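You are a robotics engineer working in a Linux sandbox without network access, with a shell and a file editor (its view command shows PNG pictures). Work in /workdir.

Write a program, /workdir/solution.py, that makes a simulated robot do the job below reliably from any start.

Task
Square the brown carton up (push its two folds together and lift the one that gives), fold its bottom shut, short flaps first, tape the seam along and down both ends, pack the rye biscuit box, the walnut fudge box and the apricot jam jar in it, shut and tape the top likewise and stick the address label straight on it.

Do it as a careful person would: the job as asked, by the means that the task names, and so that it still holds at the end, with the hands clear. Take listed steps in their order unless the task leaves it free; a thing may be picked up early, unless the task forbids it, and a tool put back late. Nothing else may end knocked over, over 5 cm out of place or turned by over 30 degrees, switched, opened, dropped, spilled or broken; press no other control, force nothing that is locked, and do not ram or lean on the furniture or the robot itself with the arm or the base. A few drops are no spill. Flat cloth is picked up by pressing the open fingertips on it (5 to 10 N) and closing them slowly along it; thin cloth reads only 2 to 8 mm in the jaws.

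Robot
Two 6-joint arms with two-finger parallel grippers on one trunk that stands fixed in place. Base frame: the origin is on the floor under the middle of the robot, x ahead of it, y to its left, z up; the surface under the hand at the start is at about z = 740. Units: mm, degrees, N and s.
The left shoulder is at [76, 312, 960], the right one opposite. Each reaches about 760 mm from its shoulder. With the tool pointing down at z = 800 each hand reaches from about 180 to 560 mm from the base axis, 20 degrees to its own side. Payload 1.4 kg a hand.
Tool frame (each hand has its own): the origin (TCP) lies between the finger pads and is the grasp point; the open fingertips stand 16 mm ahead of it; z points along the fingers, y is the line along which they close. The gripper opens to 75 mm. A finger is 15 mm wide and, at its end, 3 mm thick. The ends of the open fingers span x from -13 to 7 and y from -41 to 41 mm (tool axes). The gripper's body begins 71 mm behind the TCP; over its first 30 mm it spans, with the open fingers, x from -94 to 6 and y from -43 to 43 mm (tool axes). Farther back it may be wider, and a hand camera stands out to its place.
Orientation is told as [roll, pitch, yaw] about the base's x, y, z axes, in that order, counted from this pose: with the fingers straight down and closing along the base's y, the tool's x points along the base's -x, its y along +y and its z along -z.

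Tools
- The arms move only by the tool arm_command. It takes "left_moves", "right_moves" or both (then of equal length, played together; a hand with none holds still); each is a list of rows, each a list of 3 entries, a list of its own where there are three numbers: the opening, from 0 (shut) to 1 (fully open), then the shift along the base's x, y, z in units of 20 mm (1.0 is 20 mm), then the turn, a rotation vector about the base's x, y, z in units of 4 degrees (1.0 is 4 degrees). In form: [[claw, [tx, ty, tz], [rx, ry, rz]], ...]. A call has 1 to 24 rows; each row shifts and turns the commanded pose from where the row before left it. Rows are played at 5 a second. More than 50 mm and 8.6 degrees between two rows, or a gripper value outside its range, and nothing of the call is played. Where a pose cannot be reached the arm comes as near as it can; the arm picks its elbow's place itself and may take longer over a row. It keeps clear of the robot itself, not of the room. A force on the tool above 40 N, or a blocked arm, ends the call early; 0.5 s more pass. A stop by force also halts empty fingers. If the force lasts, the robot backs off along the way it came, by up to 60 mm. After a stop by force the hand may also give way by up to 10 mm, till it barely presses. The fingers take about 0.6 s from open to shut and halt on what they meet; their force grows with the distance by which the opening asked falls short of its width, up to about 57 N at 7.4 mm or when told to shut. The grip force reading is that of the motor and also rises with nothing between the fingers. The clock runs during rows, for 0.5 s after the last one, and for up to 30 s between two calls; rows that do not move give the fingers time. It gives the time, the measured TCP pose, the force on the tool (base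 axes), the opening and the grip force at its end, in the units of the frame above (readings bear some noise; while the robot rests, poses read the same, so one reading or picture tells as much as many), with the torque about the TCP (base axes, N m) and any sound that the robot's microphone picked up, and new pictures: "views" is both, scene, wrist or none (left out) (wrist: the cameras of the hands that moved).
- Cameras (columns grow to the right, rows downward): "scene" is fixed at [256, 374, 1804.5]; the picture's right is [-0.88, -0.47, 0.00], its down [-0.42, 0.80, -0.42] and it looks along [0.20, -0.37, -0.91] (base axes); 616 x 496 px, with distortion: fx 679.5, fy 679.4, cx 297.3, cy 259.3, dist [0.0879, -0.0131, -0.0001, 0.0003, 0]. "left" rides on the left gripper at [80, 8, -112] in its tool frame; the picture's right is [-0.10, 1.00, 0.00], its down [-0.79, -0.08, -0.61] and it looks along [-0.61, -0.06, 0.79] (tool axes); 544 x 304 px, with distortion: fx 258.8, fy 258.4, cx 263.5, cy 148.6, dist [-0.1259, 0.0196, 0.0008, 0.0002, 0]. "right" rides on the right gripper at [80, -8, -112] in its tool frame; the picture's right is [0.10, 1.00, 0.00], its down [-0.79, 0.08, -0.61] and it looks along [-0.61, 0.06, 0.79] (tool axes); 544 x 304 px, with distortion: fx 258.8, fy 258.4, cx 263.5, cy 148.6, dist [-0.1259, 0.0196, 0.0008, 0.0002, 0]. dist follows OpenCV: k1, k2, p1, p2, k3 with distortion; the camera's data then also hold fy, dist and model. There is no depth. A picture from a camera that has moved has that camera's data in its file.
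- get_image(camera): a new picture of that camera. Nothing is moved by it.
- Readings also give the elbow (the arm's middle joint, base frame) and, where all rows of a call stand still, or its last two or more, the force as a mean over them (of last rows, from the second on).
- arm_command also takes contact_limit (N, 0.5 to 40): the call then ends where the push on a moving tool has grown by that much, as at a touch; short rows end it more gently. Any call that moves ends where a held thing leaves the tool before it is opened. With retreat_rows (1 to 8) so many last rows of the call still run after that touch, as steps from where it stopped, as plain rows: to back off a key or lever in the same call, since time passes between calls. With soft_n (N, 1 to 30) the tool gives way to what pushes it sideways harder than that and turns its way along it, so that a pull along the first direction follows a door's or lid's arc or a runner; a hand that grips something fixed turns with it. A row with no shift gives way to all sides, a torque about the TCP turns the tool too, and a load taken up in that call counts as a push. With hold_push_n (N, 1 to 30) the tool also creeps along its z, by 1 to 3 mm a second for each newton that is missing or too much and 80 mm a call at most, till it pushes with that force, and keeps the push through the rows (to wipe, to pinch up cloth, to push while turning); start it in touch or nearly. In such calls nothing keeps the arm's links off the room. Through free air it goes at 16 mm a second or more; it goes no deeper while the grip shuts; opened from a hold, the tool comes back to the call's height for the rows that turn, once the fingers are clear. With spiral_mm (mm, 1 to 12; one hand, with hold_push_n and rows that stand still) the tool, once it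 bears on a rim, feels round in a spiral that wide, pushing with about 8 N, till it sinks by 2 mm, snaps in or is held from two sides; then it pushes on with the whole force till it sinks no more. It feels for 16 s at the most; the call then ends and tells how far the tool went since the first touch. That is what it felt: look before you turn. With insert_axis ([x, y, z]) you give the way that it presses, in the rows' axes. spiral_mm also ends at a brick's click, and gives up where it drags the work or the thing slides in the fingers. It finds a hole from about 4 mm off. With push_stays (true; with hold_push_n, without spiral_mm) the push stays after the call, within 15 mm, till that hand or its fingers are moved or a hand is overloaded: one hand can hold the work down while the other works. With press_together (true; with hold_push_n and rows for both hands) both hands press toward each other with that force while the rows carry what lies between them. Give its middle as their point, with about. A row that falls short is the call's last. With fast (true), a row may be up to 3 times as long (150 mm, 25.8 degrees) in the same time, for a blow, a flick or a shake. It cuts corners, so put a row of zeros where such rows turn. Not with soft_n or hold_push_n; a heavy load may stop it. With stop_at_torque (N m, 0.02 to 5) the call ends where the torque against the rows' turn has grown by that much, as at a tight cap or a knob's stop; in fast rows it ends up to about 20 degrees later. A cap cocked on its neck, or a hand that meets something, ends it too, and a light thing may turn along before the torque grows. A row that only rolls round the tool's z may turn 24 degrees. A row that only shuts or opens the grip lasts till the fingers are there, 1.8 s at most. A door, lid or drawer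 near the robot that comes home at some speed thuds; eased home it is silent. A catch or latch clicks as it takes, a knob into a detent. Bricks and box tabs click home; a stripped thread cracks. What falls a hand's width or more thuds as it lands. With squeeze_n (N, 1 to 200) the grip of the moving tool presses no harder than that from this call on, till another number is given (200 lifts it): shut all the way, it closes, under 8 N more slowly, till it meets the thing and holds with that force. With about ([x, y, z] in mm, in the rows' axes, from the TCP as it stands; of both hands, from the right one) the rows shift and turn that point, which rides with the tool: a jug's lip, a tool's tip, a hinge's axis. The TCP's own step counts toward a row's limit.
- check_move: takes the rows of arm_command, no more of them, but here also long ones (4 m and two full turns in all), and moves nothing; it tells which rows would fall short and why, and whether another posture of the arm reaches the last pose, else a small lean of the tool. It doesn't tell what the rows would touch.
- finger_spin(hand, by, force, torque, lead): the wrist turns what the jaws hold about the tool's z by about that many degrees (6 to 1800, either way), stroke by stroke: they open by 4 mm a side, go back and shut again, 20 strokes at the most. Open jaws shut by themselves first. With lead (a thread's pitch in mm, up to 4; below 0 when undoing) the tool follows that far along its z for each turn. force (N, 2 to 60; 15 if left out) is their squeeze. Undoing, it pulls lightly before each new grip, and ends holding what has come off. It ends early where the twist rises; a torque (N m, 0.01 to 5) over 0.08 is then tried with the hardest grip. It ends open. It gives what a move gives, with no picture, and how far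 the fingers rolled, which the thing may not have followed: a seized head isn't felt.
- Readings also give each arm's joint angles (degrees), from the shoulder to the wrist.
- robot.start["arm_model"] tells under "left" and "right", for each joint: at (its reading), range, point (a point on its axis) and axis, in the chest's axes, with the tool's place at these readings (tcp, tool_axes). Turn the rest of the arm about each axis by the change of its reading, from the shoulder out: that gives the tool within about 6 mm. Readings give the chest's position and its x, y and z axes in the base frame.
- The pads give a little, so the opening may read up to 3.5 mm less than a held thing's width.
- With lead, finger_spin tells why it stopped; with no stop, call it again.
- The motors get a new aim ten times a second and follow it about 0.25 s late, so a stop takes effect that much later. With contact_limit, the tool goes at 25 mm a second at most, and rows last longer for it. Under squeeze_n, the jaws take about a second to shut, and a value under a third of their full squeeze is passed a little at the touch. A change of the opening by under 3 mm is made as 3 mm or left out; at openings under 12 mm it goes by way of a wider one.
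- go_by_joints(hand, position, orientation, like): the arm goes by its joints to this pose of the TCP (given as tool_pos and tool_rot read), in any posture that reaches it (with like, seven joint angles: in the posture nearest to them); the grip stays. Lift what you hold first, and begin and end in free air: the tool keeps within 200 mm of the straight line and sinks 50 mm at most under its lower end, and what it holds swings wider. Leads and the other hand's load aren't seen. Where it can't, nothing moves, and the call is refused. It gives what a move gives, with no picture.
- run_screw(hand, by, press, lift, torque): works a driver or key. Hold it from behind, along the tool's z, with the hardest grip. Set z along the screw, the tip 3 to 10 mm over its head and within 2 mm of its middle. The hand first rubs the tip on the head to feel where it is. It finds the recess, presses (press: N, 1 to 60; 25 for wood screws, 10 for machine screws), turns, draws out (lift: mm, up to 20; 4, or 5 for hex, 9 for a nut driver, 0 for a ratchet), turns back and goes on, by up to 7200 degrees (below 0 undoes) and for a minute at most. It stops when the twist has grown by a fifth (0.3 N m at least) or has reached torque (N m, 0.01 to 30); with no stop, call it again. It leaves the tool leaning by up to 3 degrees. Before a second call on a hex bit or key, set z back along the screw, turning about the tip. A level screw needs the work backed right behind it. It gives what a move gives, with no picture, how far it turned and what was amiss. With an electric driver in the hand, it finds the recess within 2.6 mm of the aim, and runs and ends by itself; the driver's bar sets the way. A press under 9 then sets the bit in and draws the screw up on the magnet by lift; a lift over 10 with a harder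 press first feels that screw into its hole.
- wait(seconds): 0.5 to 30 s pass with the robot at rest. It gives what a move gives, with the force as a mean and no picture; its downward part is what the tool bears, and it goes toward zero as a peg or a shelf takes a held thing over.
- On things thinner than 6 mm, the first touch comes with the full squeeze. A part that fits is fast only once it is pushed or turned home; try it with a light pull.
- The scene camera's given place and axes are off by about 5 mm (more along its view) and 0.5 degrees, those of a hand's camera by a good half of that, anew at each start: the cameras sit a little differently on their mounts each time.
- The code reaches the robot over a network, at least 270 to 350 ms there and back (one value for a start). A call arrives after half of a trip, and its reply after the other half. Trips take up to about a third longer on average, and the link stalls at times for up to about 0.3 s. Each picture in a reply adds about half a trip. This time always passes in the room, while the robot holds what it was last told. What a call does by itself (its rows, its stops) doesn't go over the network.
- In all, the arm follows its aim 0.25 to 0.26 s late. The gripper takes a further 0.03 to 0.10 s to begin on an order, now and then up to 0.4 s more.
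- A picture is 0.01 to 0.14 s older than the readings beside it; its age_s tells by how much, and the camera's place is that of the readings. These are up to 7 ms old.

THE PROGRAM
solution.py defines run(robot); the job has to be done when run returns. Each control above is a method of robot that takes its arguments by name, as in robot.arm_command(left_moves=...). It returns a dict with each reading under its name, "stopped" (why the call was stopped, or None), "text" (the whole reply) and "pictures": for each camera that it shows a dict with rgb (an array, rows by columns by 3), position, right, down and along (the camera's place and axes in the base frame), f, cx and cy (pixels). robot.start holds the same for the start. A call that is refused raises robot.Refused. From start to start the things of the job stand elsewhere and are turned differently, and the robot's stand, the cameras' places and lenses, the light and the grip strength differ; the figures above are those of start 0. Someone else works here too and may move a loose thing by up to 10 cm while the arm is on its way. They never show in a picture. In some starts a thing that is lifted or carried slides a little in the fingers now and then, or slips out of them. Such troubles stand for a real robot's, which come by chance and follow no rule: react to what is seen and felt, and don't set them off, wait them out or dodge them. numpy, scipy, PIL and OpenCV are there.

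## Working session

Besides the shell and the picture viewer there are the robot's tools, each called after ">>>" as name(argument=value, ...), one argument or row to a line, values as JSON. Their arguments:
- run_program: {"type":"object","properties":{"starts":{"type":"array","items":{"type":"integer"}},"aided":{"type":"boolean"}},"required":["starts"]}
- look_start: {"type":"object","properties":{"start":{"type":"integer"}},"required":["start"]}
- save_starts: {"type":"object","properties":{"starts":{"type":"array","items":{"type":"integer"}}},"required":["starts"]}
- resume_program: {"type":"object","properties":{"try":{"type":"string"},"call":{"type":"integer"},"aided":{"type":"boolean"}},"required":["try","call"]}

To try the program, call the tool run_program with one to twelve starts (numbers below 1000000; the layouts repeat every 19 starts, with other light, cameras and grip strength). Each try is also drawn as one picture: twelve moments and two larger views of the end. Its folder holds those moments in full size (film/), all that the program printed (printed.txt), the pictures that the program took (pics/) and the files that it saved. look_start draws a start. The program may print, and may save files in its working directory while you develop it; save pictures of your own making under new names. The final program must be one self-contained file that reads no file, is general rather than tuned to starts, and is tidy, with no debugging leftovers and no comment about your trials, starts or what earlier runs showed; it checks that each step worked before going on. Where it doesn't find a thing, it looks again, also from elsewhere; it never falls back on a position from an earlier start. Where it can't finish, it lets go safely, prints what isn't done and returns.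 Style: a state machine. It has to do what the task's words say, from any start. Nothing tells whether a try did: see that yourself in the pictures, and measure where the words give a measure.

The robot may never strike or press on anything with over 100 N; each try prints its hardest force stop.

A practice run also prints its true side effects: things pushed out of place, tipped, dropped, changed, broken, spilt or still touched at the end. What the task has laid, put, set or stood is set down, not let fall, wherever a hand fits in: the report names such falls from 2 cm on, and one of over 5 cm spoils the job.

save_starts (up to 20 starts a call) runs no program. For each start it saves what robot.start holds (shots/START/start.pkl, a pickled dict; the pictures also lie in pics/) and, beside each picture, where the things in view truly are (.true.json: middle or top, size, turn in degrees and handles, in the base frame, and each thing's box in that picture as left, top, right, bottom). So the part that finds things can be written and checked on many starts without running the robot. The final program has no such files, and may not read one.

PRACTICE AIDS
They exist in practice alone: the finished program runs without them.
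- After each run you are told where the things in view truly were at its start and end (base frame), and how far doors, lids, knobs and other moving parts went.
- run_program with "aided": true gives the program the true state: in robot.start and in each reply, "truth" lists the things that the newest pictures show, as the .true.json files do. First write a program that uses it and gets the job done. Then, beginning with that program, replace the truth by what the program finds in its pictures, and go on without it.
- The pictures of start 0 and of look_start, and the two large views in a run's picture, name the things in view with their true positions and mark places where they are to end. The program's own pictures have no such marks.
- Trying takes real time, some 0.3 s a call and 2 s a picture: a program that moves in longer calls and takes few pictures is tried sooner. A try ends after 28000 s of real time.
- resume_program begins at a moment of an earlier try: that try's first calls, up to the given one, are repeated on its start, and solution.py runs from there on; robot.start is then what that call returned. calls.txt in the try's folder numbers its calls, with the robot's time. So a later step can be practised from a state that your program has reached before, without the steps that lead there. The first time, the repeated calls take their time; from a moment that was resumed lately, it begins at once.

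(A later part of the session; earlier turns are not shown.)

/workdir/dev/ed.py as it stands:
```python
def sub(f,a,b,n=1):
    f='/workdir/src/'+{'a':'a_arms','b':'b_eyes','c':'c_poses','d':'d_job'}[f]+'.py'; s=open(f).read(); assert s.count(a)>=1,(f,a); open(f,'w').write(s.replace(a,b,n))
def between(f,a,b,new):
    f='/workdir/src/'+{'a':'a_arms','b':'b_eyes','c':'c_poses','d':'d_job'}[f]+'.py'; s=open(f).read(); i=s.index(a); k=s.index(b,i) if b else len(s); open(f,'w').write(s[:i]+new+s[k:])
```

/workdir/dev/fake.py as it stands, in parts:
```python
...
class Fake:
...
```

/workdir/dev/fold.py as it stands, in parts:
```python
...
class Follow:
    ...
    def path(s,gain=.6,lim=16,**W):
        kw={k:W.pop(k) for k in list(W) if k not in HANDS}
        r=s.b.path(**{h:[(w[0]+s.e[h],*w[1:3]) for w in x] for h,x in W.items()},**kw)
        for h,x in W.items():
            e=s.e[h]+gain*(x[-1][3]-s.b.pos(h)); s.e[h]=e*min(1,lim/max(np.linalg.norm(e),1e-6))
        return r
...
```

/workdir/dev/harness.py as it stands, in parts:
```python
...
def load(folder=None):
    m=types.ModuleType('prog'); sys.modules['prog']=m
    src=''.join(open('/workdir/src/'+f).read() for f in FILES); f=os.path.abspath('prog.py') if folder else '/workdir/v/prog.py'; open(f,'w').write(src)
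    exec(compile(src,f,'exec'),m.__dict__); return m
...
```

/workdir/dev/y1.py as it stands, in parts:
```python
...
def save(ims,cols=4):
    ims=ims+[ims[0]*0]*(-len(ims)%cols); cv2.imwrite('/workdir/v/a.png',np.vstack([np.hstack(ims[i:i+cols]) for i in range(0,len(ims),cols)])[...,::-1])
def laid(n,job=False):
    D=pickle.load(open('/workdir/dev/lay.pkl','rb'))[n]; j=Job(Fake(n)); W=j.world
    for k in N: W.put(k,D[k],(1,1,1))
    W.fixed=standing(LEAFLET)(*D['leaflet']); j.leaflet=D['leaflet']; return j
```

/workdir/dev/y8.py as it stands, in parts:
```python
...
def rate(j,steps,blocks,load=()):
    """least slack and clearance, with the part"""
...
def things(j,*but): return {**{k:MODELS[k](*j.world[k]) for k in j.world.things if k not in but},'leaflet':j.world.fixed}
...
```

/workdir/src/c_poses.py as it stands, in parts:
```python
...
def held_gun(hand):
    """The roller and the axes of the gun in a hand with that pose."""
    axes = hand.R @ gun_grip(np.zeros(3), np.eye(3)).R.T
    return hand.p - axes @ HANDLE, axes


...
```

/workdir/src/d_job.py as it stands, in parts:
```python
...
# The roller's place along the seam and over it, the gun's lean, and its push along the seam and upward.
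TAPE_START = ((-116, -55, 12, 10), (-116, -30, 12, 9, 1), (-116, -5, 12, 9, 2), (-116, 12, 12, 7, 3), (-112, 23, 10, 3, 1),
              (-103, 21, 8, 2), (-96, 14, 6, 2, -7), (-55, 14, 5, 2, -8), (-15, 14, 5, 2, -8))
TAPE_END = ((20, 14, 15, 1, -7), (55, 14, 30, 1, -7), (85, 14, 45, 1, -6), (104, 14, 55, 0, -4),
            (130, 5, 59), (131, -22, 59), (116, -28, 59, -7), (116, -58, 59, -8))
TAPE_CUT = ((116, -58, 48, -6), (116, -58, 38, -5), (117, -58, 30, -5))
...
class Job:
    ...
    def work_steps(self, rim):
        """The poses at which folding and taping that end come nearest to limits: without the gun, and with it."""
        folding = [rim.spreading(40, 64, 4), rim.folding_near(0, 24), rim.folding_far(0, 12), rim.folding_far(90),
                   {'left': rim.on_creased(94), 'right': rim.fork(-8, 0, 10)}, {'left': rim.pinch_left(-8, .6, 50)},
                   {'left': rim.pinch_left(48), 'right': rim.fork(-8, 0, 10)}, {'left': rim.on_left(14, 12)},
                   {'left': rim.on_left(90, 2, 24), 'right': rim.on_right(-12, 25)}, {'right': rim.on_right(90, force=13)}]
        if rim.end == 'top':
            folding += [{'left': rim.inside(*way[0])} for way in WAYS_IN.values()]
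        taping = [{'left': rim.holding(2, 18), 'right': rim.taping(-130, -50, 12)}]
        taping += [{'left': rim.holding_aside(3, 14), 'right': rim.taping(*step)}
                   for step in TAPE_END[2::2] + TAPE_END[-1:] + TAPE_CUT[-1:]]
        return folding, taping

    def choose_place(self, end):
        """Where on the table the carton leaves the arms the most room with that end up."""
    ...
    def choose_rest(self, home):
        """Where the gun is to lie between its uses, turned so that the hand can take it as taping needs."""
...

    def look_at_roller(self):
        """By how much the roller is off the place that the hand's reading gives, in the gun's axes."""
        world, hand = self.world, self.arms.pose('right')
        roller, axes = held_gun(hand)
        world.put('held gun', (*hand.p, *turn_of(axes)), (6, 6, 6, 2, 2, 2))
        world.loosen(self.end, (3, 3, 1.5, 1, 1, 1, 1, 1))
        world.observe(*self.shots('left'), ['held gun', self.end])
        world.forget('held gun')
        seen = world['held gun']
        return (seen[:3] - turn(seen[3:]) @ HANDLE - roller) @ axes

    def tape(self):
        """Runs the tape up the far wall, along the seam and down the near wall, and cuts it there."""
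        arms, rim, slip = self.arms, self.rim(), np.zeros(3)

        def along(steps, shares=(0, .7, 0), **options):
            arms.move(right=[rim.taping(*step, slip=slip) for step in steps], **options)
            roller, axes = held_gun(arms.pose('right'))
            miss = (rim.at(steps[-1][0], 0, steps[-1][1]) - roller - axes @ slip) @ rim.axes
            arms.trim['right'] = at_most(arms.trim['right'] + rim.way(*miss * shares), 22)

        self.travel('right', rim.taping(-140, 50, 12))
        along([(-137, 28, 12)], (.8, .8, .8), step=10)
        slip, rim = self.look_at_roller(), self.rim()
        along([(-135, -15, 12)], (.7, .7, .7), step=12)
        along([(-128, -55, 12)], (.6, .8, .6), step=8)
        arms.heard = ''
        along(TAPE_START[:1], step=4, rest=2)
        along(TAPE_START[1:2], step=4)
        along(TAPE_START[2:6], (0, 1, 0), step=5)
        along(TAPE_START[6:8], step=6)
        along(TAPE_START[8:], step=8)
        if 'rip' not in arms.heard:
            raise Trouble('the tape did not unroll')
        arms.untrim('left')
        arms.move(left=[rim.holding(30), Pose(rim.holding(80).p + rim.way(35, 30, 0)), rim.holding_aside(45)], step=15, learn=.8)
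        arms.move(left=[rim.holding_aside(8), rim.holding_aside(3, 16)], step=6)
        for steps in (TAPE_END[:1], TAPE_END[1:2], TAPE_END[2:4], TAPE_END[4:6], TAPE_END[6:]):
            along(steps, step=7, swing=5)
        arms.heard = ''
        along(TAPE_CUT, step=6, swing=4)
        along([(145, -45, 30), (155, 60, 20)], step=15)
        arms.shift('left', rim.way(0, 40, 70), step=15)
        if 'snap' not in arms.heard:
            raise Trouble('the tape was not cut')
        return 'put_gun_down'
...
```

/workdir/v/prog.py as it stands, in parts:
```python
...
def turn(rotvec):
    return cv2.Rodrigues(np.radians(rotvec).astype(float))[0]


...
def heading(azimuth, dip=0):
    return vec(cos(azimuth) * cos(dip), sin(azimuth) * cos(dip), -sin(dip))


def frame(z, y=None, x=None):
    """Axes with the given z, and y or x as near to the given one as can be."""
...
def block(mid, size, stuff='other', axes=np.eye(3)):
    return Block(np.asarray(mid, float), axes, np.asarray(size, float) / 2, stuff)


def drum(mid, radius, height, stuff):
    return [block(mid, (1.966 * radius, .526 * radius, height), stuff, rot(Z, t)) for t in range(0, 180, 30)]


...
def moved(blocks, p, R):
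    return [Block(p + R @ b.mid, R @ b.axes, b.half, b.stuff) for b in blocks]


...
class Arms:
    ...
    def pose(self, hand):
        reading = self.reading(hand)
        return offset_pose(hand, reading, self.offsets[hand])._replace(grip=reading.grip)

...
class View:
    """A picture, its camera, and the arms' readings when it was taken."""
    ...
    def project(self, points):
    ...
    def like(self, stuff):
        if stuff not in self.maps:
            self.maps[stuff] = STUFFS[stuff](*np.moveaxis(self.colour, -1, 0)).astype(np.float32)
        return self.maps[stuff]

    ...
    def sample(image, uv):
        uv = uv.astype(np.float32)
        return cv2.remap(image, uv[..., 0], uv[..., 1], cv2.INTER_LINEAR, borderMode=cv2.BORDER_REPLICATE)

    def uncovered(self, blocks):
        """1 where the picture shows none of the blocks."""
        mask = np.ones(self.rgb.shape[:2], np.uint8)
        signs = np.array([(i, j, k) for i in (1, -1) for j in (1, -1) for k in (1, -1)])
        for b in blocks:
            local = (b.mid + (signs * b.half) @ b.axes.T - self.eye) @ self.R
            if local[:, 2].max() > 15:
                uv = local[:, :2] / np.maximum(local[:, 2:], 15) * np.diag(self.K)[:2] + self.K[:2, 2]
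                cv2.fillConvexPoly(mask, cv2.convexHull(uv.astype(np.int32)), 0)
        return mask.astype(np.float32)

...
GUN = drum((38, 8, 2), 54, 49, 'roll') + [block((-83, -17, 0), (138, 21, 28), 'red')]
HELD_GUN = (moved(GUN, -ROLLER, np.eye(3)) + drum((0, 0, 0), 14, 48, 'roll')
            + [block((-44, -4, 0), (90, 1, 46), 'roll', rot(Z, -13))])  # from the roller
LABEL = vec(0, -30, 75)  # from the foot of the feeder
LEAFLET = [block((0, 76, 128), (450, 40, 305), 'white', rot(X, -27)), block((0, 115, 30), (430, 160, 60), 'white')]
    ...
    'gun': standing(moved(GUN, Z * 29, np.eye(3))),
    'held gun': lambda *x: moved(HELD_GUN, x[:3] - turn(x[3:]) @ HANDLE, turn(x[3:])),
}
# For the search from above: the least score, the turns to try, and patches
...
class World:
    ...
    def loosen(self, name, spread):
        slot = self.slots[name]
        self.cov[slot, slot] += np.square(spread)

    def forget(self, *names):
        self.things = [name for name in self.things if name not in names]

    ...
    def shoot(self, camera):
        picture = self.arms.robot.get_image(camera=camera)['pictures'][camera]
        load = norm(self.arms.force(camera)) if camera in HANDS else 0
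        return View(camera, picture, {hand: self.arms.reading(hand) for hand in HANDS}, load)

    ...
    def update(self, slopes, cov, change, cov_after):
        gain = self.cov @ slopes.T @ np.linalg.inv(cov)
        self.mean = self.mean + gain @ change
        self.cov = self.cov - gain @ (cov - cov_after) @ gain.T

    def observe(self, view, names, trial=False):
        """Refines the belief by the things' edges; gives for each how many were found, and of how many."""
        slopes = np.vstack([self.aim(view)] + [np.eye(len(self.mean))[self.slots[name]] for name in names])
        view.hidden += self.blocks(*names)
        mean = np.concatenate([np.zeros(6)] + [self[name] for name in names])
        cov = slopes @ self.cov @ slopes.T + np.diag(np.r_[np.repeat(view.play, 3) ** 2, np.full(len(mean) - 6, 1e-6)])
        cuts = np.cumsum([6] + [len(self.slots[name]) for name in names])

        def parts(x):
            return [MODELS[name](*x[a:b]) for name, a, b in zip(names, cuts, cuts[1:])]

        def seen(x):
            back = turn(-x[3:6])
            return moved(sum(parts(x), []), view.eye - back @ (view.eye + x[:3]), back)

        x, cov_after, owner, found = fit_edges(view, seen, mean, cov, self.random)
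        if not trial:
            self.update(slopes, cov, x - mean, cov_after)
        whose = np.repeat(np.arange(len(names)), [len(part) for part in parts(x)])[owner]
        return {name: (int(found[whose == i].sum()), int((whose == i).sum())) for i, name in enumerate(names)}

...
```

```bash
cd /workdir; grep tape runs/124_start7/log.txt | cut -c1-260; cat runs/124_start7/printed.txt | tail -30; cat dev/film.py; cat dev/crop.py
```

```text
493 tape t985 |r (-136,3,229) e(3,-5,-20) F(0,-1,-3) g22  ## box(-6,1,0,-2,90,90,90,90) roller(-136,-3,41) off(11,4,0) ax(1,0)
495 tape t987 |r (-133,4,209) e(4,-6,-18) F(-1,1,-3) g22  ## box(-6,1,0,-2,90,90,90,90) roller(-134,-3,21) off(11,4,1) ax(0,0)
500 tape t991 |r (-135,0,169) e(4,-5,-18) F(1,0,-3) g22  ## box(-6,2,0,-2,90,90,90,90) roller(-136,-7,-19) off(11,4,-1) ax(1,0)
502 tape t994 |r (-127,-2,128) e(6,-7,-19) F(-1,0,-2) g22  ## box(-6,2,0,-2,90,90,90,90) roller(-129,-13,-60) off(11,5,2) ax(1,0)
504 tape t999 |r (-109,0,122) e(-34,-3,1) F(-10,2,-4) g22 rip ## box(-6,2,0,-2,90,90,90,90) roller(-116,-13,-65) off(12,16,4) ax(0,1)
506 tape t1002 |r (-110,2,146) e(-29,-3,-6) F(-8,-2,-7) g22 snap, rip ## box(-6,2,0,-2,90,90,90,90) roller(-115,-11,-42) off(13,14,4) ax(0,1)
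508 tape t1007 |r (-107,1,201) e(5,-4,-16) F(-1,0,-2) g22 rip ## box(-6,2,0,-2,90,90,90,90) roller(-88,-8,14) off(10,5,0) ax(-1,0)
510 tape t1012 |r (-75,1,198) e(-5,4,22) F(-4,3,5) g22 rip ## box(-6,2,0,-2,90,90,90,90) roller(-59,-4,14) off(7,8,1) ax(0,-1)
512 tape t1014 |r (-35,-2,198) e(-5,5,22) F(-3,3,5) g22 rip ## box(-6,2,0,-2,90,90,90,90) roller(-21,-5,14) off(8,10,0) ax(0,-1)
514 tape t1019 |l (23,67,59) e(5,4,-1) F(4,-1,0) g10  ## box(-6,2,0,-2,90,90,90,90) roller(-19,-6,14) off(8,9,1) ax(0,-1)
516 tape t1023 |l (24,67,11) e(-5,-8,20) F(2,2,17) g0  ## box(-6,2,0,-2,90,90,90,90) roller(-21,-6,14) off(8,11,0) ax(0,-1)
518 tape t1026 |r (29,-4,199) e(-4,4,18) F(-1,2,4) g22 rip ## box(-6,2,0,-2,90,-,90,90) roller(12,-7,14) off(9,9,-1) ax(1,-1)
520 tape t1030 |r (110,-5,189) e(-5,4,19) F(-1,2,3) g22 rip ## box(-6,2,0,-2,90,90,90,90) roller(44,-10,14) off(13,9,1) ax(0,-1)
522 tape t1035 |r (227,-8,145) e(0,-3,-1) F(-2,-1,1) g22 rip ## box(-6,2,0,-2,90,90,90,90) roller(92,-13,13) off(16,5,-2) ax(1,0)
524 tape t1038 |r (264,-1,101) e(2,-3,-15) F(0,0,-2) g22  ## box(-6,2,0,-2,90,90,90,90) roller(122,-5,-24) off(17,4,-2) ax(0,0)
526 tape t1042 |r (244,-4,66) e(22,3,-11) F(8,0,-2) g22 snap, rip ## box(-15,3,2,-2,90,90,90,90) roller(116,-4,-58) off(12,-1,-4) ax(3,-1)
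528 tape t1047 |r (174,4,126) e(22,1,-11) F(6,0,-3) g22 snap ## box(-13,3,3,-2,90,90,90,90) roller(119,12,-51) off(11,0,0) ax(3,-3)
530 tape t1051 |r (179,-9,242) e(2,-5,-20) F(1,-1,-7) g22  ## box(-13,3,3,-2,90,90,90,90) roller(157,-8,54) off(14,3,1) ax(4,0)
532 tape t1053 |l (34,117,61) e(4,2,0) F(5,-3,0) g0  ## box(-13,4,3,-2,90,90,90,90) roller(157,-9,55) off(13,3,1) ax(4,-1)
 [439] look top ok true(472,36,151,-2,99,99,-9,-11) err(-9,1,1,0,-1,-2,-1,10) s77/121 l55/143
 [475] look top ok true(472,35,151,-2,90,90,53,90) err(-5,1,0,1,0,0,-1,0) s52/75 l122/223
== 481 fetch_gun top (67s)
 [484] look gun ok true(361,-470,36) err(-5,-1,2) r47/73 s21/50
== 491 tape top (86s)
 [498] slip (5,-3,-6) l10/29  ## box(-6,2,0,-2,90,90,90,90) roller(-136,-2,20) off(11,6,0) ax(0,0)
   [506] ['heard: snap, rip']
   [528] ['heard: snap']
== 533 put_gun_down top (168s)
== 541 check_seam top (183s)
 [547] look top ok true(479,32,154,-2,90,90,90,90) err(-7,3,0,-1,0,0,-10,-3) s68/164 r92/200 l127/219
== 547 take_label top (190s)
== 547 done top (190s)
import sys,glob
from PIL import Image
ims=[]
for a in sys.argv[1:]:
    r,ks=a.split(':')
    for k in ks.split(','):
        ims.append(Image.open(sorted(glob.glob(f'/workdir/runs/{r}/film/*'))[int(k)]).crop((70,0,570,400)))
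c=min(len(ims),3); o=Image.new('RGB',(500*c,400*-(-len(ims)//c)))
for i,m in enumerate(ims): o.paste(m,(500*(i%c),400*(i//c)))
o.save('/workdir/v/a.png')
import sys,glob
from PIL import Image
# usage: crop.py run file:x0,y0,x1,y1:scale ...
run=sys.argv[1]; ims=[]
for a in sys.argv[2:]:
    f,*r=a.split(':'); p=glob.glob(f'/workdir/runs/{run}/*/{f}*.png')[0]; m=Image.open(p).convert('RGB')
    if r and r[0]: m=m.crop(tuple(map(int,r[0].split(','))))
    k=float(r[1]) if len(r)>1 else 1
    ims.append(m.resize((int(m.width*k),int(m.height*k)),Image.LANCZOS))
W=1500; x=y=h=0; pos=[]
for m in ims:
    if x+m.width>W: x=0; y+=h; h=0
    pos.append((x,y)); x+=m.width; h=max(h,m.height)
o=Image.new('RGB',(max(p[0]+m.width for p,m in zip(pos,ims)),y+h))
for p,m in zip(pos,ims): o.paste(m,p)
o.save('/workdir/v/a.png')
```

```bash
cd /workdir; ls runs/124_start7 runs/124_start7/film; ls runs/124_start7/pics | grep png | tail -12; tail -25 runs/124_start7/calls.txt | cut -c1-150; cat runs/124_start7/*.txt | grep -i -E "tape|strip" | grep -v "^[0-9]" | head
```

```text
runs/124_start7:
calls.txt
film
film.png
log.txt
pics
printed.txt
prog.py
roller_498.pkl
solution.py
state_481_953.5_388_8.pkl
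state_491_977.1_388_-511.pkl
state_533_1053.2_499_113.pkl
state_541_1075.4_274_-508.pkl
state_547_1086.3_419_-114.pkl
views.pkl

runs/124_start7/film:
00_653s.png
01_881s.png
02_893s.png
03_914s.png
04_931s.png
05_942s.png
06_988s.png
07_994s.png
08_1019s.png
09_1042s.png
10_1051s.png
11_1088s.png
572_scene.png
574_scene.png
576_scene.png
578_scene.png
580_scene.png
582_scene.png
584_scene.png
586_scene.png
588_scene.png
599_right.png
601_left.png
602_scene.png
523 1035.5 s get_image
524 1038.3 s arm_command
525 1038.7 s get_image
526 1042.0 s arm_command
527 1042.3 s get_image
528 1046.8 s arm_command
529 1047.2 s get_image
530 1050.6 s arm_command
531 1051.0 s get_image
532 1053.2 s arm_command
533 1053.6 s get_image
534 1057.9 s arm_command
535 1063.6 s arm_command
536 1066.2 s arm_command
537 1068.2 s arm_command
538 1070.5 s arm_command
539 1071.6 s arm_command
540 1073.3 s arm_command
541 1075.4 s arm_command
542 1081.2 s arm_command
543 1082.3 s arm_command
544 1082.6 s get_image
545 1086.3 s arm_command
546 1086.7 s get_image
547 1087.2 s get_image
== 491 tape top (86s)
```

```bash
cd /workdir; python dev/crop.py 124_start7 599_right::1.35 601_left::1.35 602_scene:150,100,450,350:2.4 11_1088s::1.1
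```

```text
(no output)
```

View /workdir/v/a.png

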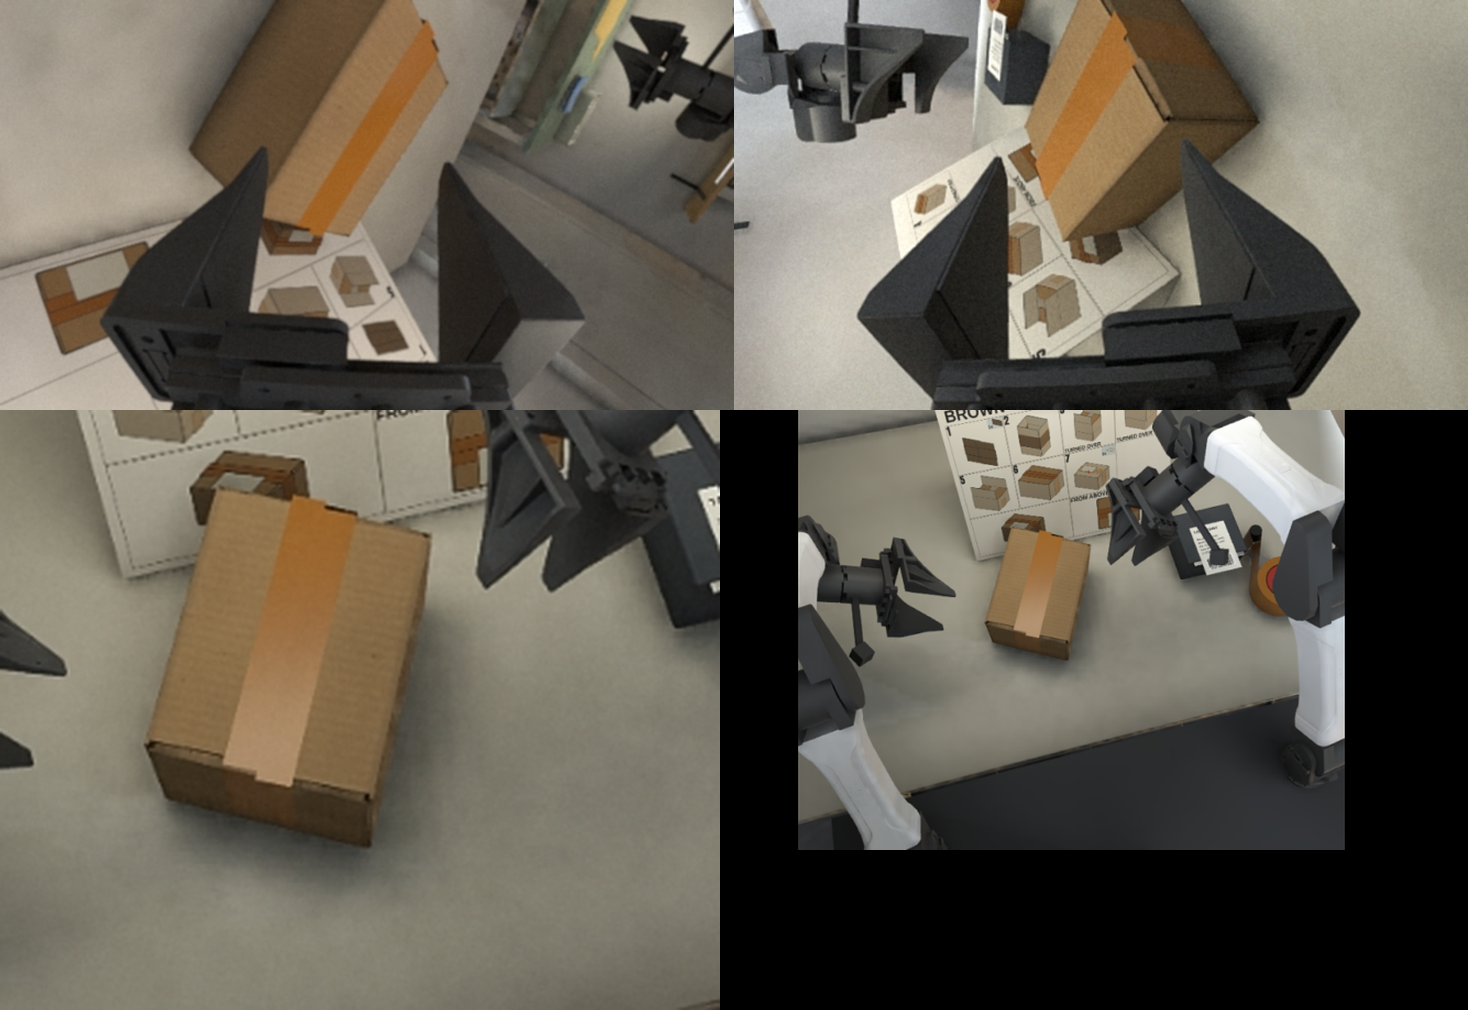

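```bash
cd /workdir/dev; cat ro.py; ls ../runs/*/roller_*.pkl; timeout 100 python ro.py 124_start7 122_start7
```

```text
from y1 import *
import glob
ims=[]
for f in sys.argv[1:]:
  for g in sorted(glob.glob(f'/workdir/runs/{f}/roller_*.pkl')):
    (mean,cov,slots,things,fixed,end,hand),packs,pk=pickle.load(open(g,'rb'))
    j=Job(Fake(7)); W=j.world; W.mean,W.cov,W.slots,W.things,W.fixed=mean.copy(),cov.copy(),slots,things,fixed; j.end=end
    V=[View(c,p,{h:Pose(*x) for h,x in r.items()},20) for c,p,r in sorted(packs,key=lambda p:p[0])]; hand=Pose(*hand)
    j.arms.pose=lambda h:hand; j.shots=lambda *a:V[:1]
    seen=[]; ob=W.observe
    def obs(v,n,**k): o=ob(v,n,**k); seen.append((v.camera[0],*o.values())); return o
    W.observe=obs
    W.put('held gun',(*hand.p,*turn_of(held_gun(hand)[1])),1); at=held_gun(hand)[0]
    if len(sys.argv)<3: ims+=[draw(W,v,['held gun',end],at+Z*z,w,370) for v,z,w in zip(V,(0,60),(90,130))]
    W.forget('held gun'); o=j.look_at_roller(); W.things.append('held gun'); print(f,np.round(o),seen,pk[pk.index('roller'):])
    ims+=[draw(W,v,['held gun',end],at+Z*z,w,370) for v,z,w in zip(V,(0,60),(90,130))]
save(ims)
if len(sys.argv)<3:
    v=V[0]; c=v.project(at).astype(int); m=np.hstack([v.rgb[c[1]-45:c[1]+45,c[0]-45:c[0]+45]]+[np.repeat((v.like(k)[c[1]-45:c[1]+45,c[0]-45:c[0]+45,None]*255).astype(np.uint8),3,2) for k in ('roll',)])
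    m=cv2.resize(m,(740,370)); save(ims[2:]+[m[:,:370],m[:,370:]])
../runs/122_start7/roller_225.pkl
../runs/124_start7/roller_498.pkl
124_start7 [ 5. -3. -6.] [('l', (10, 29), (114, 190))] roller(-136,-2,20) off(11,6,0) ax(0,0)
122_start7 [ 2. -1.  3.] [('l', (16, 29), (116, 197))] roller(-135,-4,22) off(8,4,6) ax(0,0)
```

View /workdir/v/a.png

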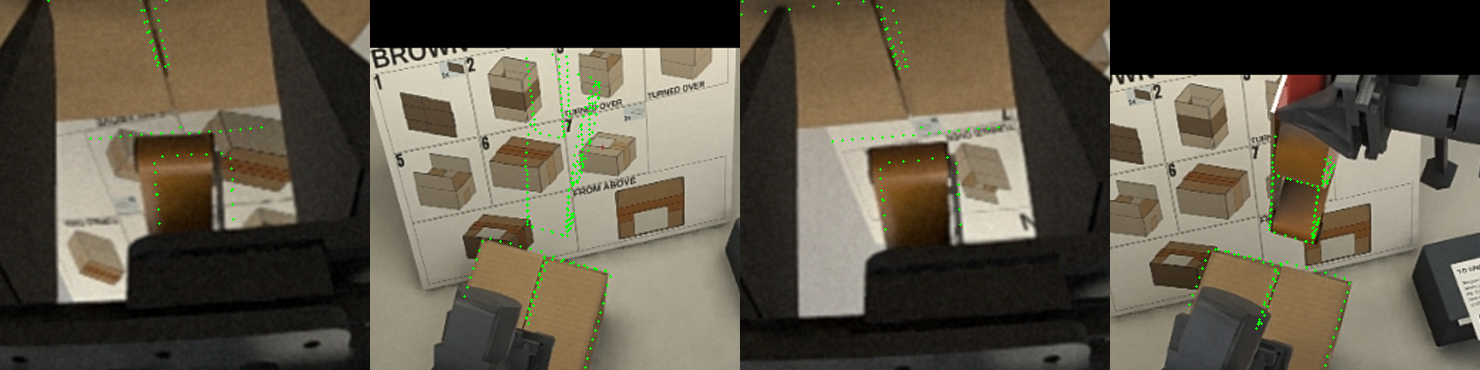

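```bash
cd /workdir/dev; cat y8.py; cat y1.py | head -40; cat > e.py <<'E'
from ed import *
sub('b',"""HELD_GUN = (moved(GUN, -ROLLER, np.eye(3)) + drum((0, 0, 0), 14, 48, 'roll')
            + [block((-44, -4, 0), (90, 1, 46), 'roll', rot(Z, -13))])  # from the roller
""","")
sub('b',"""    'held gun': lambda *x: moved(HELD_GUN, x[:3] - turn(x[3:]) @ HANDLE, turn(x[3:])),
""","")
sub('b',"""            self.update(slopes, cov, x - mean, cov_after)
""","""            self.update(slopes, cov, x - mean, cov_after)
            view.eye, view.R = view.eye + x[:3], turn(x[3:6]) @ view.R
""")
sub('b',"""    def uncovered(self, blocks):""","""    def share(self, stuff, points):
        \"\"\"How much the picture looks like that stuff at the points, as a mean over each row of them.\"\"\"
        return self.sample(self.like(stuff), self.project(points)).mean(-1)

    def uncovered(self, blocks):""")
between('d',"    def look_at_roller","    def tape(self)",'''    def look_at_roller(self):
        """By how much the roller is off the place that the hand's reading gives, in the gun's axes."""
        view = self.world.shoot('left')
        self.world.loosen(self.end, (3, 3, 1.5, 1, 1, 1, 1, 1))
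        self.world.observe(view, [self.end])
        roller, axes = held_gun(self.arms.pose('right'))
        slips = np.array(list(product(range(-14, 27), [0], range(-20, 21))))

        def tape_at(lengths, widths):
            points = slips[:, None] + np.array(list(product(lengths, [-8], widths)))
            return view.share('roll', roller + points @ axes.T)

        lengths, widths = range(-22, 7, 4), range(-22, 23, 4)
        match = tape_at(lengths, widths) - tape_at(lengths, (-31, -27, 27, 31)) - tape_at((11, 14, 17), widths) / 2
        return slips[match.argmax()] if match.max() > .3 else vec(8, 0, 0)

''')
sub('d',"TAPE_START = ((-116, -55, 12, 10)","TAPE_START = ((-116, -48, 12, 9, 1)")
sub('d',"""(104, 14, 55, 0, -4),
            (130, 5, 59), (131, -22, 59), (116, -28, 59, -7), (116, -58, 59, -8))""","""(104, 14, 54, 1, -6),
            (118, 12, 57, 0, -5), (131, 2, 59), (131, -10, 59), (116, -16, 59, -7), (116, -58, 59, -7))""")
sub('d',"TAPE_END[2:4], TAPE_END[4:6], TAPE_END[6:])","TAPE_END[2:4], TAPE_END[4:7], TAPE_END[7:8], TAPE_END[8:])")
sub('d',"for step in TAPE_END[2::2] + TAPE_END[-1:] + TAPE_CUT[-1:]]","for step in TAPE_END[2::3] + TAPE_CUT[-1:]]")
sub('d',"along([(-128, -55, 12)]","along([(-128, -58, 12)]")
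E
python e.py
cat > ro.py <<'E'
from y1 import *
import glob
ims=[]
for f in sys.argv[1:]:
  for g in sorted(glob.glob(f'/workdir/runs/{f}/roller_*.pkl')):
    (mean,cov,slots,things,fixed,end,hand),packs,pk=pickle.load(open(g,'rb'))
    j=Job(Fake(7)); W=j.world; W.mean,W.cov,W.slots,W.things,W.fixed=mean.copy(),cov.copy(),slots,things,fixed; j.end=end
    c,p,r=[p for p in packs if p[0]=='left'][-1]; v=View(c,p,{h:Pose(*x) for h,x in r.items()},20); hand=Pose(*hand)
    j.arms.pose=lambda h:hand; W.shoot=lambda c:v; k0=j.rim()
    o=j.look_at_roller(); k=j.rim(); print(g.split('/')[-2:],np.round(o),'box moved',np.round((k.middle-k0.middle)@k.axes,1),pk)
    at,ax=held_gun(hand); at=at+ax@o; c=v.project(at).astype(int); m=v.rgb.copy()
    pts=[at+ax@(x,-8,z) for x in range(-22,9,6) for z in (-24,24)]+[at+ax@(9,-8,z) for z in range(-24,25,8)]+[k.at(s,0,2) for s in range(-100,0,12)]+[k.at(-99,s,2) for s in range(-70,71,14)]
    m=cv2.resize(np.pad(m,((80,80),(80,80),(0,0)))[c[1]+10:c[1]+130,c[0]+20:c[0]+140],(360,360))
    for u in v.project(np.array(pts)): cv2.circle(m,tuple(((u-c+(60,70)+.5)*3).astype(int).tolist()),1,(0,255,0),-1)
    ims.append(m)
save(ims)
E
timeout 100 python ro.py 124_start7 122_start7
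```

```text
from y1 import *
PART=['tip']*2+['fing']*14+['body']*9+['neck']*3+['stalk']*3+['cam']
def rate(j,steps,blocks,load=()):
    """least slack and clearance, with the part"""
    A=j.arms; A.load['right']=load; worst=[(99,)]*2
    for i,st in enumerate(steps):
        for h,p in st.items():
            q,s=solve(h,p.p,p.R); o=st.get(OTHER[h],Pose(vec(250,-560*SIDE[h],955),DOWN,1))
            m,r=balls(h,q,p.grip,A.load[h]); m2,r2=balls(OTHER[h],solve(OTHER[h],o.p,o.R)[0],o.grip,A.load[OTHER[h]])
            c={'arm':(norm(m[0][:,None]-m2[0])-r2).min(1)-r,'body':distances(m[0],BODY)-r,'table':np.where(np.arange(len(r))<6,99,m[0][:,2]-740-r)}
            for k,b in blocks.items(): c[k]=distances(m[0],b)-r
            names=PART+['gun']*len(A.load[h])+['wrist']*3+['fore']*7+['upper']*7
            worst[0]=min(worst[0],(round(s),i,h[0],int(np.minimum(q-LIMITS[:,0],LIMITS[:,1]-q).argmin())+1))
            for k,v in c.items(): worst[1]=min(worst[1],(round(v.min()),i,h[0],names[v.argmin()],k[:6]))
    A.load['right']=(); return worst
def things(j,*but): return {**{k:MODELS[k](*j.world[k]) for k in j.world.things if k not in but},'leaflet':j.world.fixed}
if __name__=='__main__':
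  for n in range(19):
    j=laid(n); W=j.world; x,y,yaw=W['flat carton']; B=things(j,'flat carton'); s=Sleeve(x,y,yaw); S=np.clip(y+100-40,0,150)
    st=[s.squeezed(a,f) for a,f in ((2,0),(2,12),(10,12),(22,6),(45,3))]+[{'left':s.left(S-100,6),'right':s.astride(90,S)},{'right':s.astride(135,S,8)}]
    H=s.origin+s.v*(15-53)+s.u*(S+13)+Z*153
    print(n,W['flat carton'],rate(j,st,B),'|',rate(j,[{'right':flap_pinch(H,yaw+90,45,1)},{'right':flap_pinch(H-Z*35-s.v*16,yaw+90,45,1)},{'right':flap_pinch(H-Z*12-s.v*39,yaw+90,45,1)}],B),H)
import sys; sys.path.insert(0,'/workdir/dev')
from harness import *; from fake import Fake
import cv2
P=load(); globals().update({k:v for k,v in P.__dict__.items() if not k.startswith('__')})
N={'flat carton':'brown carton','gun':'red tape gun','feeder':'label feeder',RYE:RYE,FUDGE:FUDGE,JAR:JAR}
def views(n,run='088'):
    V,T=pickle.load(open(f'/workdir/runs/{run}_start{n}/views.pkl','rb'))
    return [View(c,p,{h:Pose(*x) for h,x in r.items()}) for c,p,r in V],T
def err(W,T,k):
    if k not in W.things: return 'none'
    if N[k] not in T: return W[k]
    e=W[k]-vec(*T[N[k]]['centre'][:2],T[N[k]]['yaw']); e[2]=wrap(e[2],180)*(k!=JAR); return e
if __name__=='__main__':
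    rows=[]
    for n in (1,7,14,15,17):
        Vs,T=views(n); v=Vs[0]; W=World(Arms(Fake(n))); W.aim(v); print(n,v.white,v.eye)
        ims=[v.rgb]+[np.repeat((v.like(s)*255).astype(np.uint8)[...,None],3,2) for s in ('card','yellow','jar','white')]
        rows.append(np.hstack([cv2.resize(i,(370,298),interpolation=cv2.INTER_AREA) for i in ims]))
    cv2.imwrite('/workdir/v/a.png',np.vstack(rows)[...,::-1])
def draw(W,v,names,at=None,w=60,size=300):
    W.aim(v); B=[b for k in names for b in MODELS[k](*W[k])]; v.hidden+=W.blocks(*names); own,pl,n,outer=v.outline(B)
    uv=v.project(points_on(B,own,pl)) if len(own) else np.zeros((0,2)); c=v.project(np.mean([b.mid for b in B],0) if at is None else at); k=size/2/w
    im=cv2.warpAffine(v.rgb,np.array([[k,0,size/2-k*c[0]],[0,k,size/2-k*c[1]]]),(size,size),flags=cv2.INTER_CUBIC)
    for p in uv: cv2.circle(im,tuple(int(x) for x in np.rint((p-c)*k+size/2)),1,(0,255,0),-1)
    return im
def save(ims,cols=4):
    ims=ims+[ims[0]*0]*(-len(ims)%cols); cv2.imwrite('/workdir/v/a.png',np.vstack([np.hstack(ims[i:i+cols]) for i in range(0,len(ims),cols)])[...,::-1])
def laid(n,job=False):
    D=pickle.load(open('/workdir/dev/lay.pkl','rb'))[n]; j=Job(Fake(n)); W=j.world
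    for k in N: W.put(k,D[k],(1,1,1))
    W.fixed=standing(LEAFLET)(*D['leaflet']); j.leaflet=D['leaflet']; return j
['124_start7', 'roller_498.pkl'] [9 0 3] box moved [-0.  -0.6  0. ]  ## box(-6,2,0,-2,90,90,90,90) roller(-136,-2,20) off(11,6,0) ax(0,0)
['122_start7', 'roller_225.pkl'] [5 0 4] box moved [-0.4 -1.6  0. ]  ## box(-7,2,-1,2,90,90,90,90) roller(-135,-4,22) off(8,4,6) ax(0,0)
```

View /workdir/v/a.png

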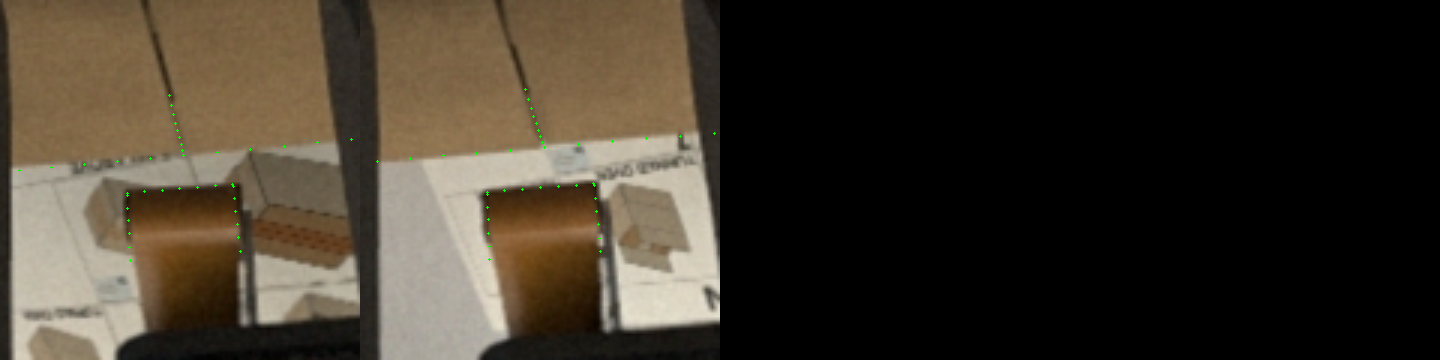

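```bash
cd /workdir/dev; cat > e.py <<'E'
from ed import *
sub('d',"range(-22, 7, 4), range(-22, 23, 4)","range(-24, 5, 4), range(-22, 23, 4)")
sub('d',"tape_at((11, 14, 17), widths)","tape_at((9, 12, 15), widths)")
E
python e.py; cat > t1.py <<'E'
from y8 import *
def pin(at,az,pitch,side,grip):
    z=heading(az,pitch); return Pose(at+z*(-2),frame(z,x=heading(az+90*side)),grip)
for n in range(19):
    j=laid(n); W=j.world; x,y,yaw=W['feeder']; W.forget('flat carton',*GOODS); W.put('top',(460,30,150,0,90,90,90,90),1); j.end='top'; B=things(j,'feeder')
    at=vec(x,y,740)+rot(Z,yaw)@vec(0,-78,75); o=[]
    for side in (1,-1):
        for pitch in (15,30,45): o.append(rate(j,[{'right':pin(at+b,yaw+90,pitch,side,.3)} for b in (0,-heading(yaw+90)*35,-heading(yaw+90)*50+Z*40)],B))
    print(n,I(W['feeder']),*[f'{a[0]}j{a[3]}/{b[0]}{b[3][:3]}-{b[4][:3]}' for a,b in o])
for seam in (144,150,156,170,180):
  k=Rim('top',460,30,seam)
  for oo in (-38,38):
    o=[]
    for side in (1,-1):
        for pitch in (20,30,45): o.append(rate(j,[{'right':pin(k.at(48+s,oo,z),seam+180,pitch,side,.3)} for s,z in((0,10),(0,70),(45,15))],B))
    print(seam,oo,*[f'{a[0]}j{a[3]}/{b[0]}{b[3][:3]}-{b[4][:3]}' for a,b in o])
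E
timeout 200 python t1.py
```

```text
0 (621,-355,-83) 8j4/-1bod-gun 37j3/14fin-gun 46j6/29fin-gun -2j4/40cam-gun 20j6/42upp-bod 18j6/42upp-bod
1 (419,-216,-92) -110j4/-58wri-bod -34j4/-24nec-bod -3j3/11nec-bod -24j4/-58wri-bod 3j3/-24nec-bod 11j3/12nec-bod
2 (565,-170,-90) -12j4/3fin-gun 17j6/16fin-gun 15j6/26fin-gun 3j4/18wri-bod 29j3/20fin-top 40j3/18fin-top
3 (495,-244,-79) -35j4/-38wri-bod 3j3/17fin-gun 15j3/30fin-gun -44j4/-39wri-bod -1j3/7wri-bod 12j3/42upp-bod
4 (471,-148,-90) -33j4/-46wri-bod 3j3/1wri-bod 3j6/42upp-bod 0j4/-40wri-bod 20j3/1wri-bod 28j3/42upp-bod
5 (469,-257,-82) -50j4/-48wri-bod -4j3/3wri-bod 8j3/42upp-bod -59j4/-49wri-bod -6j3/-3wri-bod 6j3/39wri-bod
6 (547,-137,-96) -4j4/-4wri-bod 4j6/7cam-top 0j6/23cam-top 17j4/-12fin-top 39j3/-8fin-top 49j3/-10fin-top
7 (515,-320,-90) -30j4/-38wri-bod 6j3/16fin-gun 18j3/26fin-gun -35j4/-39wri-bod 3j3/21wri-bod 16j3/42upp-bod
8 (459,-219,-90) -70j4/-48wri-bod -8j4/-8wri-bod 4j3/35wri-bod -29j4/-45wri-bod 4j3/-8wri-bod 14j3/35wri-bod
9 (556,-129,-99) 4j4/-17cam-top 0j6/-5cam-top -6j6/19cam-top 25j4/-20bod-top 41j5/-19bod-top 53j5/-17fin-top
10 (616,-241,-77) 2j4/15bod-gun 32j3/29bod-gun 40j6/39fin-gun -4j4/42upp-bod 26j6/42upp-bod 25j6/42upp-bod
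11 (515,-220,-90) -34j4/-39wri-bod 4j3/16fin-gun 16j3/26fin-gun -17j4/-34wri-bod 13j3/28wri-bod 24j3/42upp-bod
12 (577,-191,-116) -2j6/-15cam-top -16j6/-6cam-top -21j6/19cam-top 22j5/-21bod-top 34j5/-13bod-top 48j5/-16bod-top
13 (521,-252,-92) -34j4/-39wri-bod 4j3/22wri-bod 16j3/42upp-bod -20j4/-31wri-bod 11j3/30wri-bod 23j3/42upp-bod
14 (431,-244,-87) -113j4/-58wri-bod -37j4/-20nec-bod -2j3/19nec-bod -60j4/-58wri-bod -7j3/-23nec-bod 3j3/17nec-bod
15 (564,-204,-93) -14j4/2wri-bod 16j3/42upp-bod 16j6/42upp-bod 0j4/17wri-bod 27j3/41fin-top 38j3/38fin-top
16 (478,-192,-97) -33j4/-45wri-bod 3j3/4wri-bod 0j6/42upp-bod 2j4/-27wri-bod 20j3/14wri-bod 28j3/42upp-bod
17 (512,-160,-89) -25j4/-37wri-bod 8j3/24wri-bod 11j6/42upp-bod -4j4/-28wri-bod 21j3/30wri-bod 32j3/35fin-top
18 (478,-141,-92) -24j4/-41wri-bod 3j6/6wri-bod -1j6/42upp-bod 7j4/-30wri-bod 24j3/9wri-bod 33j3/30fin-top
144 -38 -34j6/-14fin-top -45j6/-14fin-top -55j6/-10tip-top -23j4/-14fin-top -14j4/-14fin-top -9j4/-10tip-top
144 38 -38j6/-14fin-top -48j6/-14fin-top -56j6/-10tip-top -58j4/-17fin-top -50j4/-14fin-top -44j4/-14fin-top
150 -38 -52j6/-14fin-top -59j6/-14fin-top -59j6/-10tip-top 0j4/-14fin-top 11j4/-14fin-top 13j4/-10tip-top
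150 38 -53j6/-14fin-top -59j6/-14fin-top -60j6/-10tip-top -36j4/-16fin-top -30j4/-14fin-top -30j4/-13fin-top
156 -38 -53j6/-14fin-top -60j6/-14fin-top -58j6/-10tip-top 18j5/-14fin-top 28j5/-14fin-top 26j4/-10tip-top
156 38 -55j6/-14fin-top -60j6/-14fin-top -59j6/-10tip-top -11j4/-14fin-top -9j4/-15fin-top -16j4/-12fin-top
170 -38 -23j6/-14fin-top -30j6/-14fin-top -33j6/-10tip-top 21j5/-14fin-top 31j5/-14fin-top 46j5/-10tip-top
170 38 -29j6/-13fin-top -35j6/-14fin-top -38j6/-10tip-top 20j5/-14fin-top 30j5/-14fin-top 19j4/-10tip-top
180 -38 -2j6/-13fin-top -10j6/-14fin-top -15j6/-10fin-top 29j5/-14fin-top 37j5/-14fin-top 50j5/-10tip-top
180 38 -9j6/-14fin-top -17j6/-14fin-top -23j6/-10tip-top 26j5/-14fin-top 34j5/-14fin-top 43j5/-10tip-top
```

```bash
cd /workdir/dev; cat > t1.py <<'E'
from y8 import *
import os
def pin(point,az,pitch,skew,grip):
    R=frame(heading(az,pitch),x=heading(az-90))@rot(Y,-skew); return Pose(point-R@vec(-3,0,16),R,grip)
f='/workdir/v/tops.pkl'; tops=pickle.load(open(f,'rb')) if os.path.exists(f) else {}
for n in range(19):
    j=laid(n); W=j.world; x,y,yaw=W['feeder']; W.forget('flat carton')
    if n not in tops:
        home=W['gun']; rest=j.choose_rest(home); W.put('gun',rest,1); tops[n]=(j.choose_place('top'),rest); W.put('gun',home,1)
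    pl=tops[n][0]; W.forget(*GOODS); W.put('top',(*pl,0,90,90,90,90),1); j.end='top'; B=things(j,'feeder'); k=j.rim()
    at=vec(x,y,740)+rot(Z,yaw)@vec(0,-68,75); o=[]
    for skew in (0,20,40,60):
        r=max((min(2*a[0],b[0],20)-pitch/20,pitch,a,b) for pitch in (20,30,40,50) for a,b in [rate(j,[{'right':pin(at+b,yaw+90,pitch,skew,.5)} for b in (0,-heading(yaw+90+skew,pitch)*35,Z*60)],B)])
        s=[rate(j,[{'right':pin(k.at(38+s,-38,z),k.seam+180,pitch,skew,.1)} for s,z in((0,5),(0,60),(35,15))],{})[0][0] for pitch in (20,35)]
        a,b=r[2:]; o.append(f'| p{r[1]} {a[0]}j{a[3]}/{b[0]}{b[3][:3]}-{b[4][:3]} {s}')
    print(n,I(W['feeder']),I(pl),*o)
pickle.dump(tops,open(f,'wb'))
E
timeout 500 python t1.py
```

```text
0 (621,-355,-83) (454,15,150) | p20 13j4/42upp-bod [10, 20] | p20 14j6/37cam-gun [20, 35] | p20 -13j6/16bod-gun [30, 43] | p20 -43j6/-7bod-gun [2, 19]
1 (419,-216,-92) (416,15,144) | p40 10j3/25wri-bod [-25, 1] | p50 8j3/42upp-bod [17, 31] | p50 7j3/38cam-gun [24, 36] | p50 -8j6/-2cam-gun [4, 21]
2 (565,-170,-90) (466,40,150) | p20 18j4/35wri-bod [-2, 11] | p30 22j3/42upp-bod [20, 35] | p30 23j3/28cam-gun [35, 46] | p30 21j6/1cam-gun [7, 23]
3 (495,-244,-79) (466,40,150) | p40 11j3/42upp-bod [-2, 11] | p40 15j3/42upp-bod [20, 35] | p20 -8j6/21cam-gun [35, 46] | p50 -48j6/-2cam-gun [7, 23]
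4 (471,-148,-90) (435,48,150) | p40 27j3/42upp-bod [-16, 6] | p40 13j3/42upp-bod [19, 33] | p50 18j3/39cam-gun [31, 42] | p30 7j4/1cam-gun [6, 22]
5 (469,-257,-82) (422,15,146) | p50 17j3/42upp-bod [-15, 5] | p50 17j6/42upp-bod [17, 32] | p50 -8j6/42upp-bod [26, 38] | p50 -49j6/-2cam-gun [3, 20]
6 (547,-137,-96) (435,25,150) | p40 48j3/-16fin-top [1, 15] | p20 7j4/14fin-top [19, 34] | p30 18j4/28cam-gun [32, 43] | p30 13j4/1cam-gun [2, 19]
7 (515,-320,-90) (460,33,150) | p40 15j3/42upp-bod [2, 14] | p40 17j3/42upp-bod [20, 35] | p20 0j6/21cam-gun [33, 45] | p50 -42j6/-2cam-gun [6, 22]
8 (459,-219,-90) (410,22,150) | p40 13j3/42upp-bod [-3, 14] | p50 15j3/42upp-bod [18, 33] | p50 17j3/42upp-bod [29, 40] | p50 -9j6/-2cam-gun [0, 17]
9 (556,-129,-99) (447,32,150) | p40 51j5/-14bod-top [0, 14] | p50 45j3/9fin-top [19, 34] | p30 19j4/25fin-top [33, 44] | p30 12j4/1cam-gun [4, 21]
10 (616,-241,-77) (466,40,150) | p20 11j4/42upp-bod [-2, 11] | p20 19j6/37cam-gun [20, 35] | p20 3j6/21cam-gun [35, 46] | p50 -39j6/32cam-gun [7, 23]
11 (515,-220,-90) (460,33,150) | p30 15j3/42upp-bod [2, 14] | p40 15j3/42upp-bod [20, 35] | p30 13j3/28cam-gun [33, 45] | p50 -1j6/-2cam-gun [6, 22]
12 (577,-191,-116) (466,40,150) | p50 54j5/-13fin-top [-2, 11] | p50 53j3/20fin-top [20, 35] | p30 22j4/42upp-bod [35, 46] | p40 20j4/22cam-gun [7, 23]
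13 (521,-252,-92) (441,25,150) | p30 14j3/42upp-bod [2, 16] | p40 16j3/42upp-bod [19, 34] | p30 14j3/28cam-gun [32, 44] | p50 -8j6/-2cam-gun [3, 19]
14 (431,-244,-87) (435,48,150) | p50 13j3/42upp-bod [-16, 6] | p50 9j3/42upp-bod [19, 33] | p50 5j6/38cam-gun [31, 42] | p50 -39j6/-2cam-gun [6, 22]
15 (564,-204,-93) (466,40,150) | p20 16j4/34wri-bod [-2, 11] | p30 20j3/42upp-bod [20, 35] | p30 22j3/42upp-bod [35, 46] | p20 12j4/14cam-gun [7, 23]
16 (478,-192,-97) (460,32,150) | p30 21j3/29wri-bod [3, 15] | p40 12j3/42upp-bod [20, 35] | p50 16j3/42upp-bod [33, 45] | p40 14j3/27cam-gun [5, 22]
17 (512,-160,-89) (466,40,150) | p30 23j3/42upp-bod [-2, 11] | p30 11j3/41wri-bod [20, 35] | p30 12j3/28cam-gun [35, 46] | p20 1j4/3cam-gun [7, 23]
18 (478,-141,-92) (435,55,150) | p30 25j3/25wri-bod [-19, 3] | p40 16j3/42upp-bod [18, 33] | p40 10j3/42upp-bod [31, 42] | p40 16j3/36cam-gun [8, 23]
```

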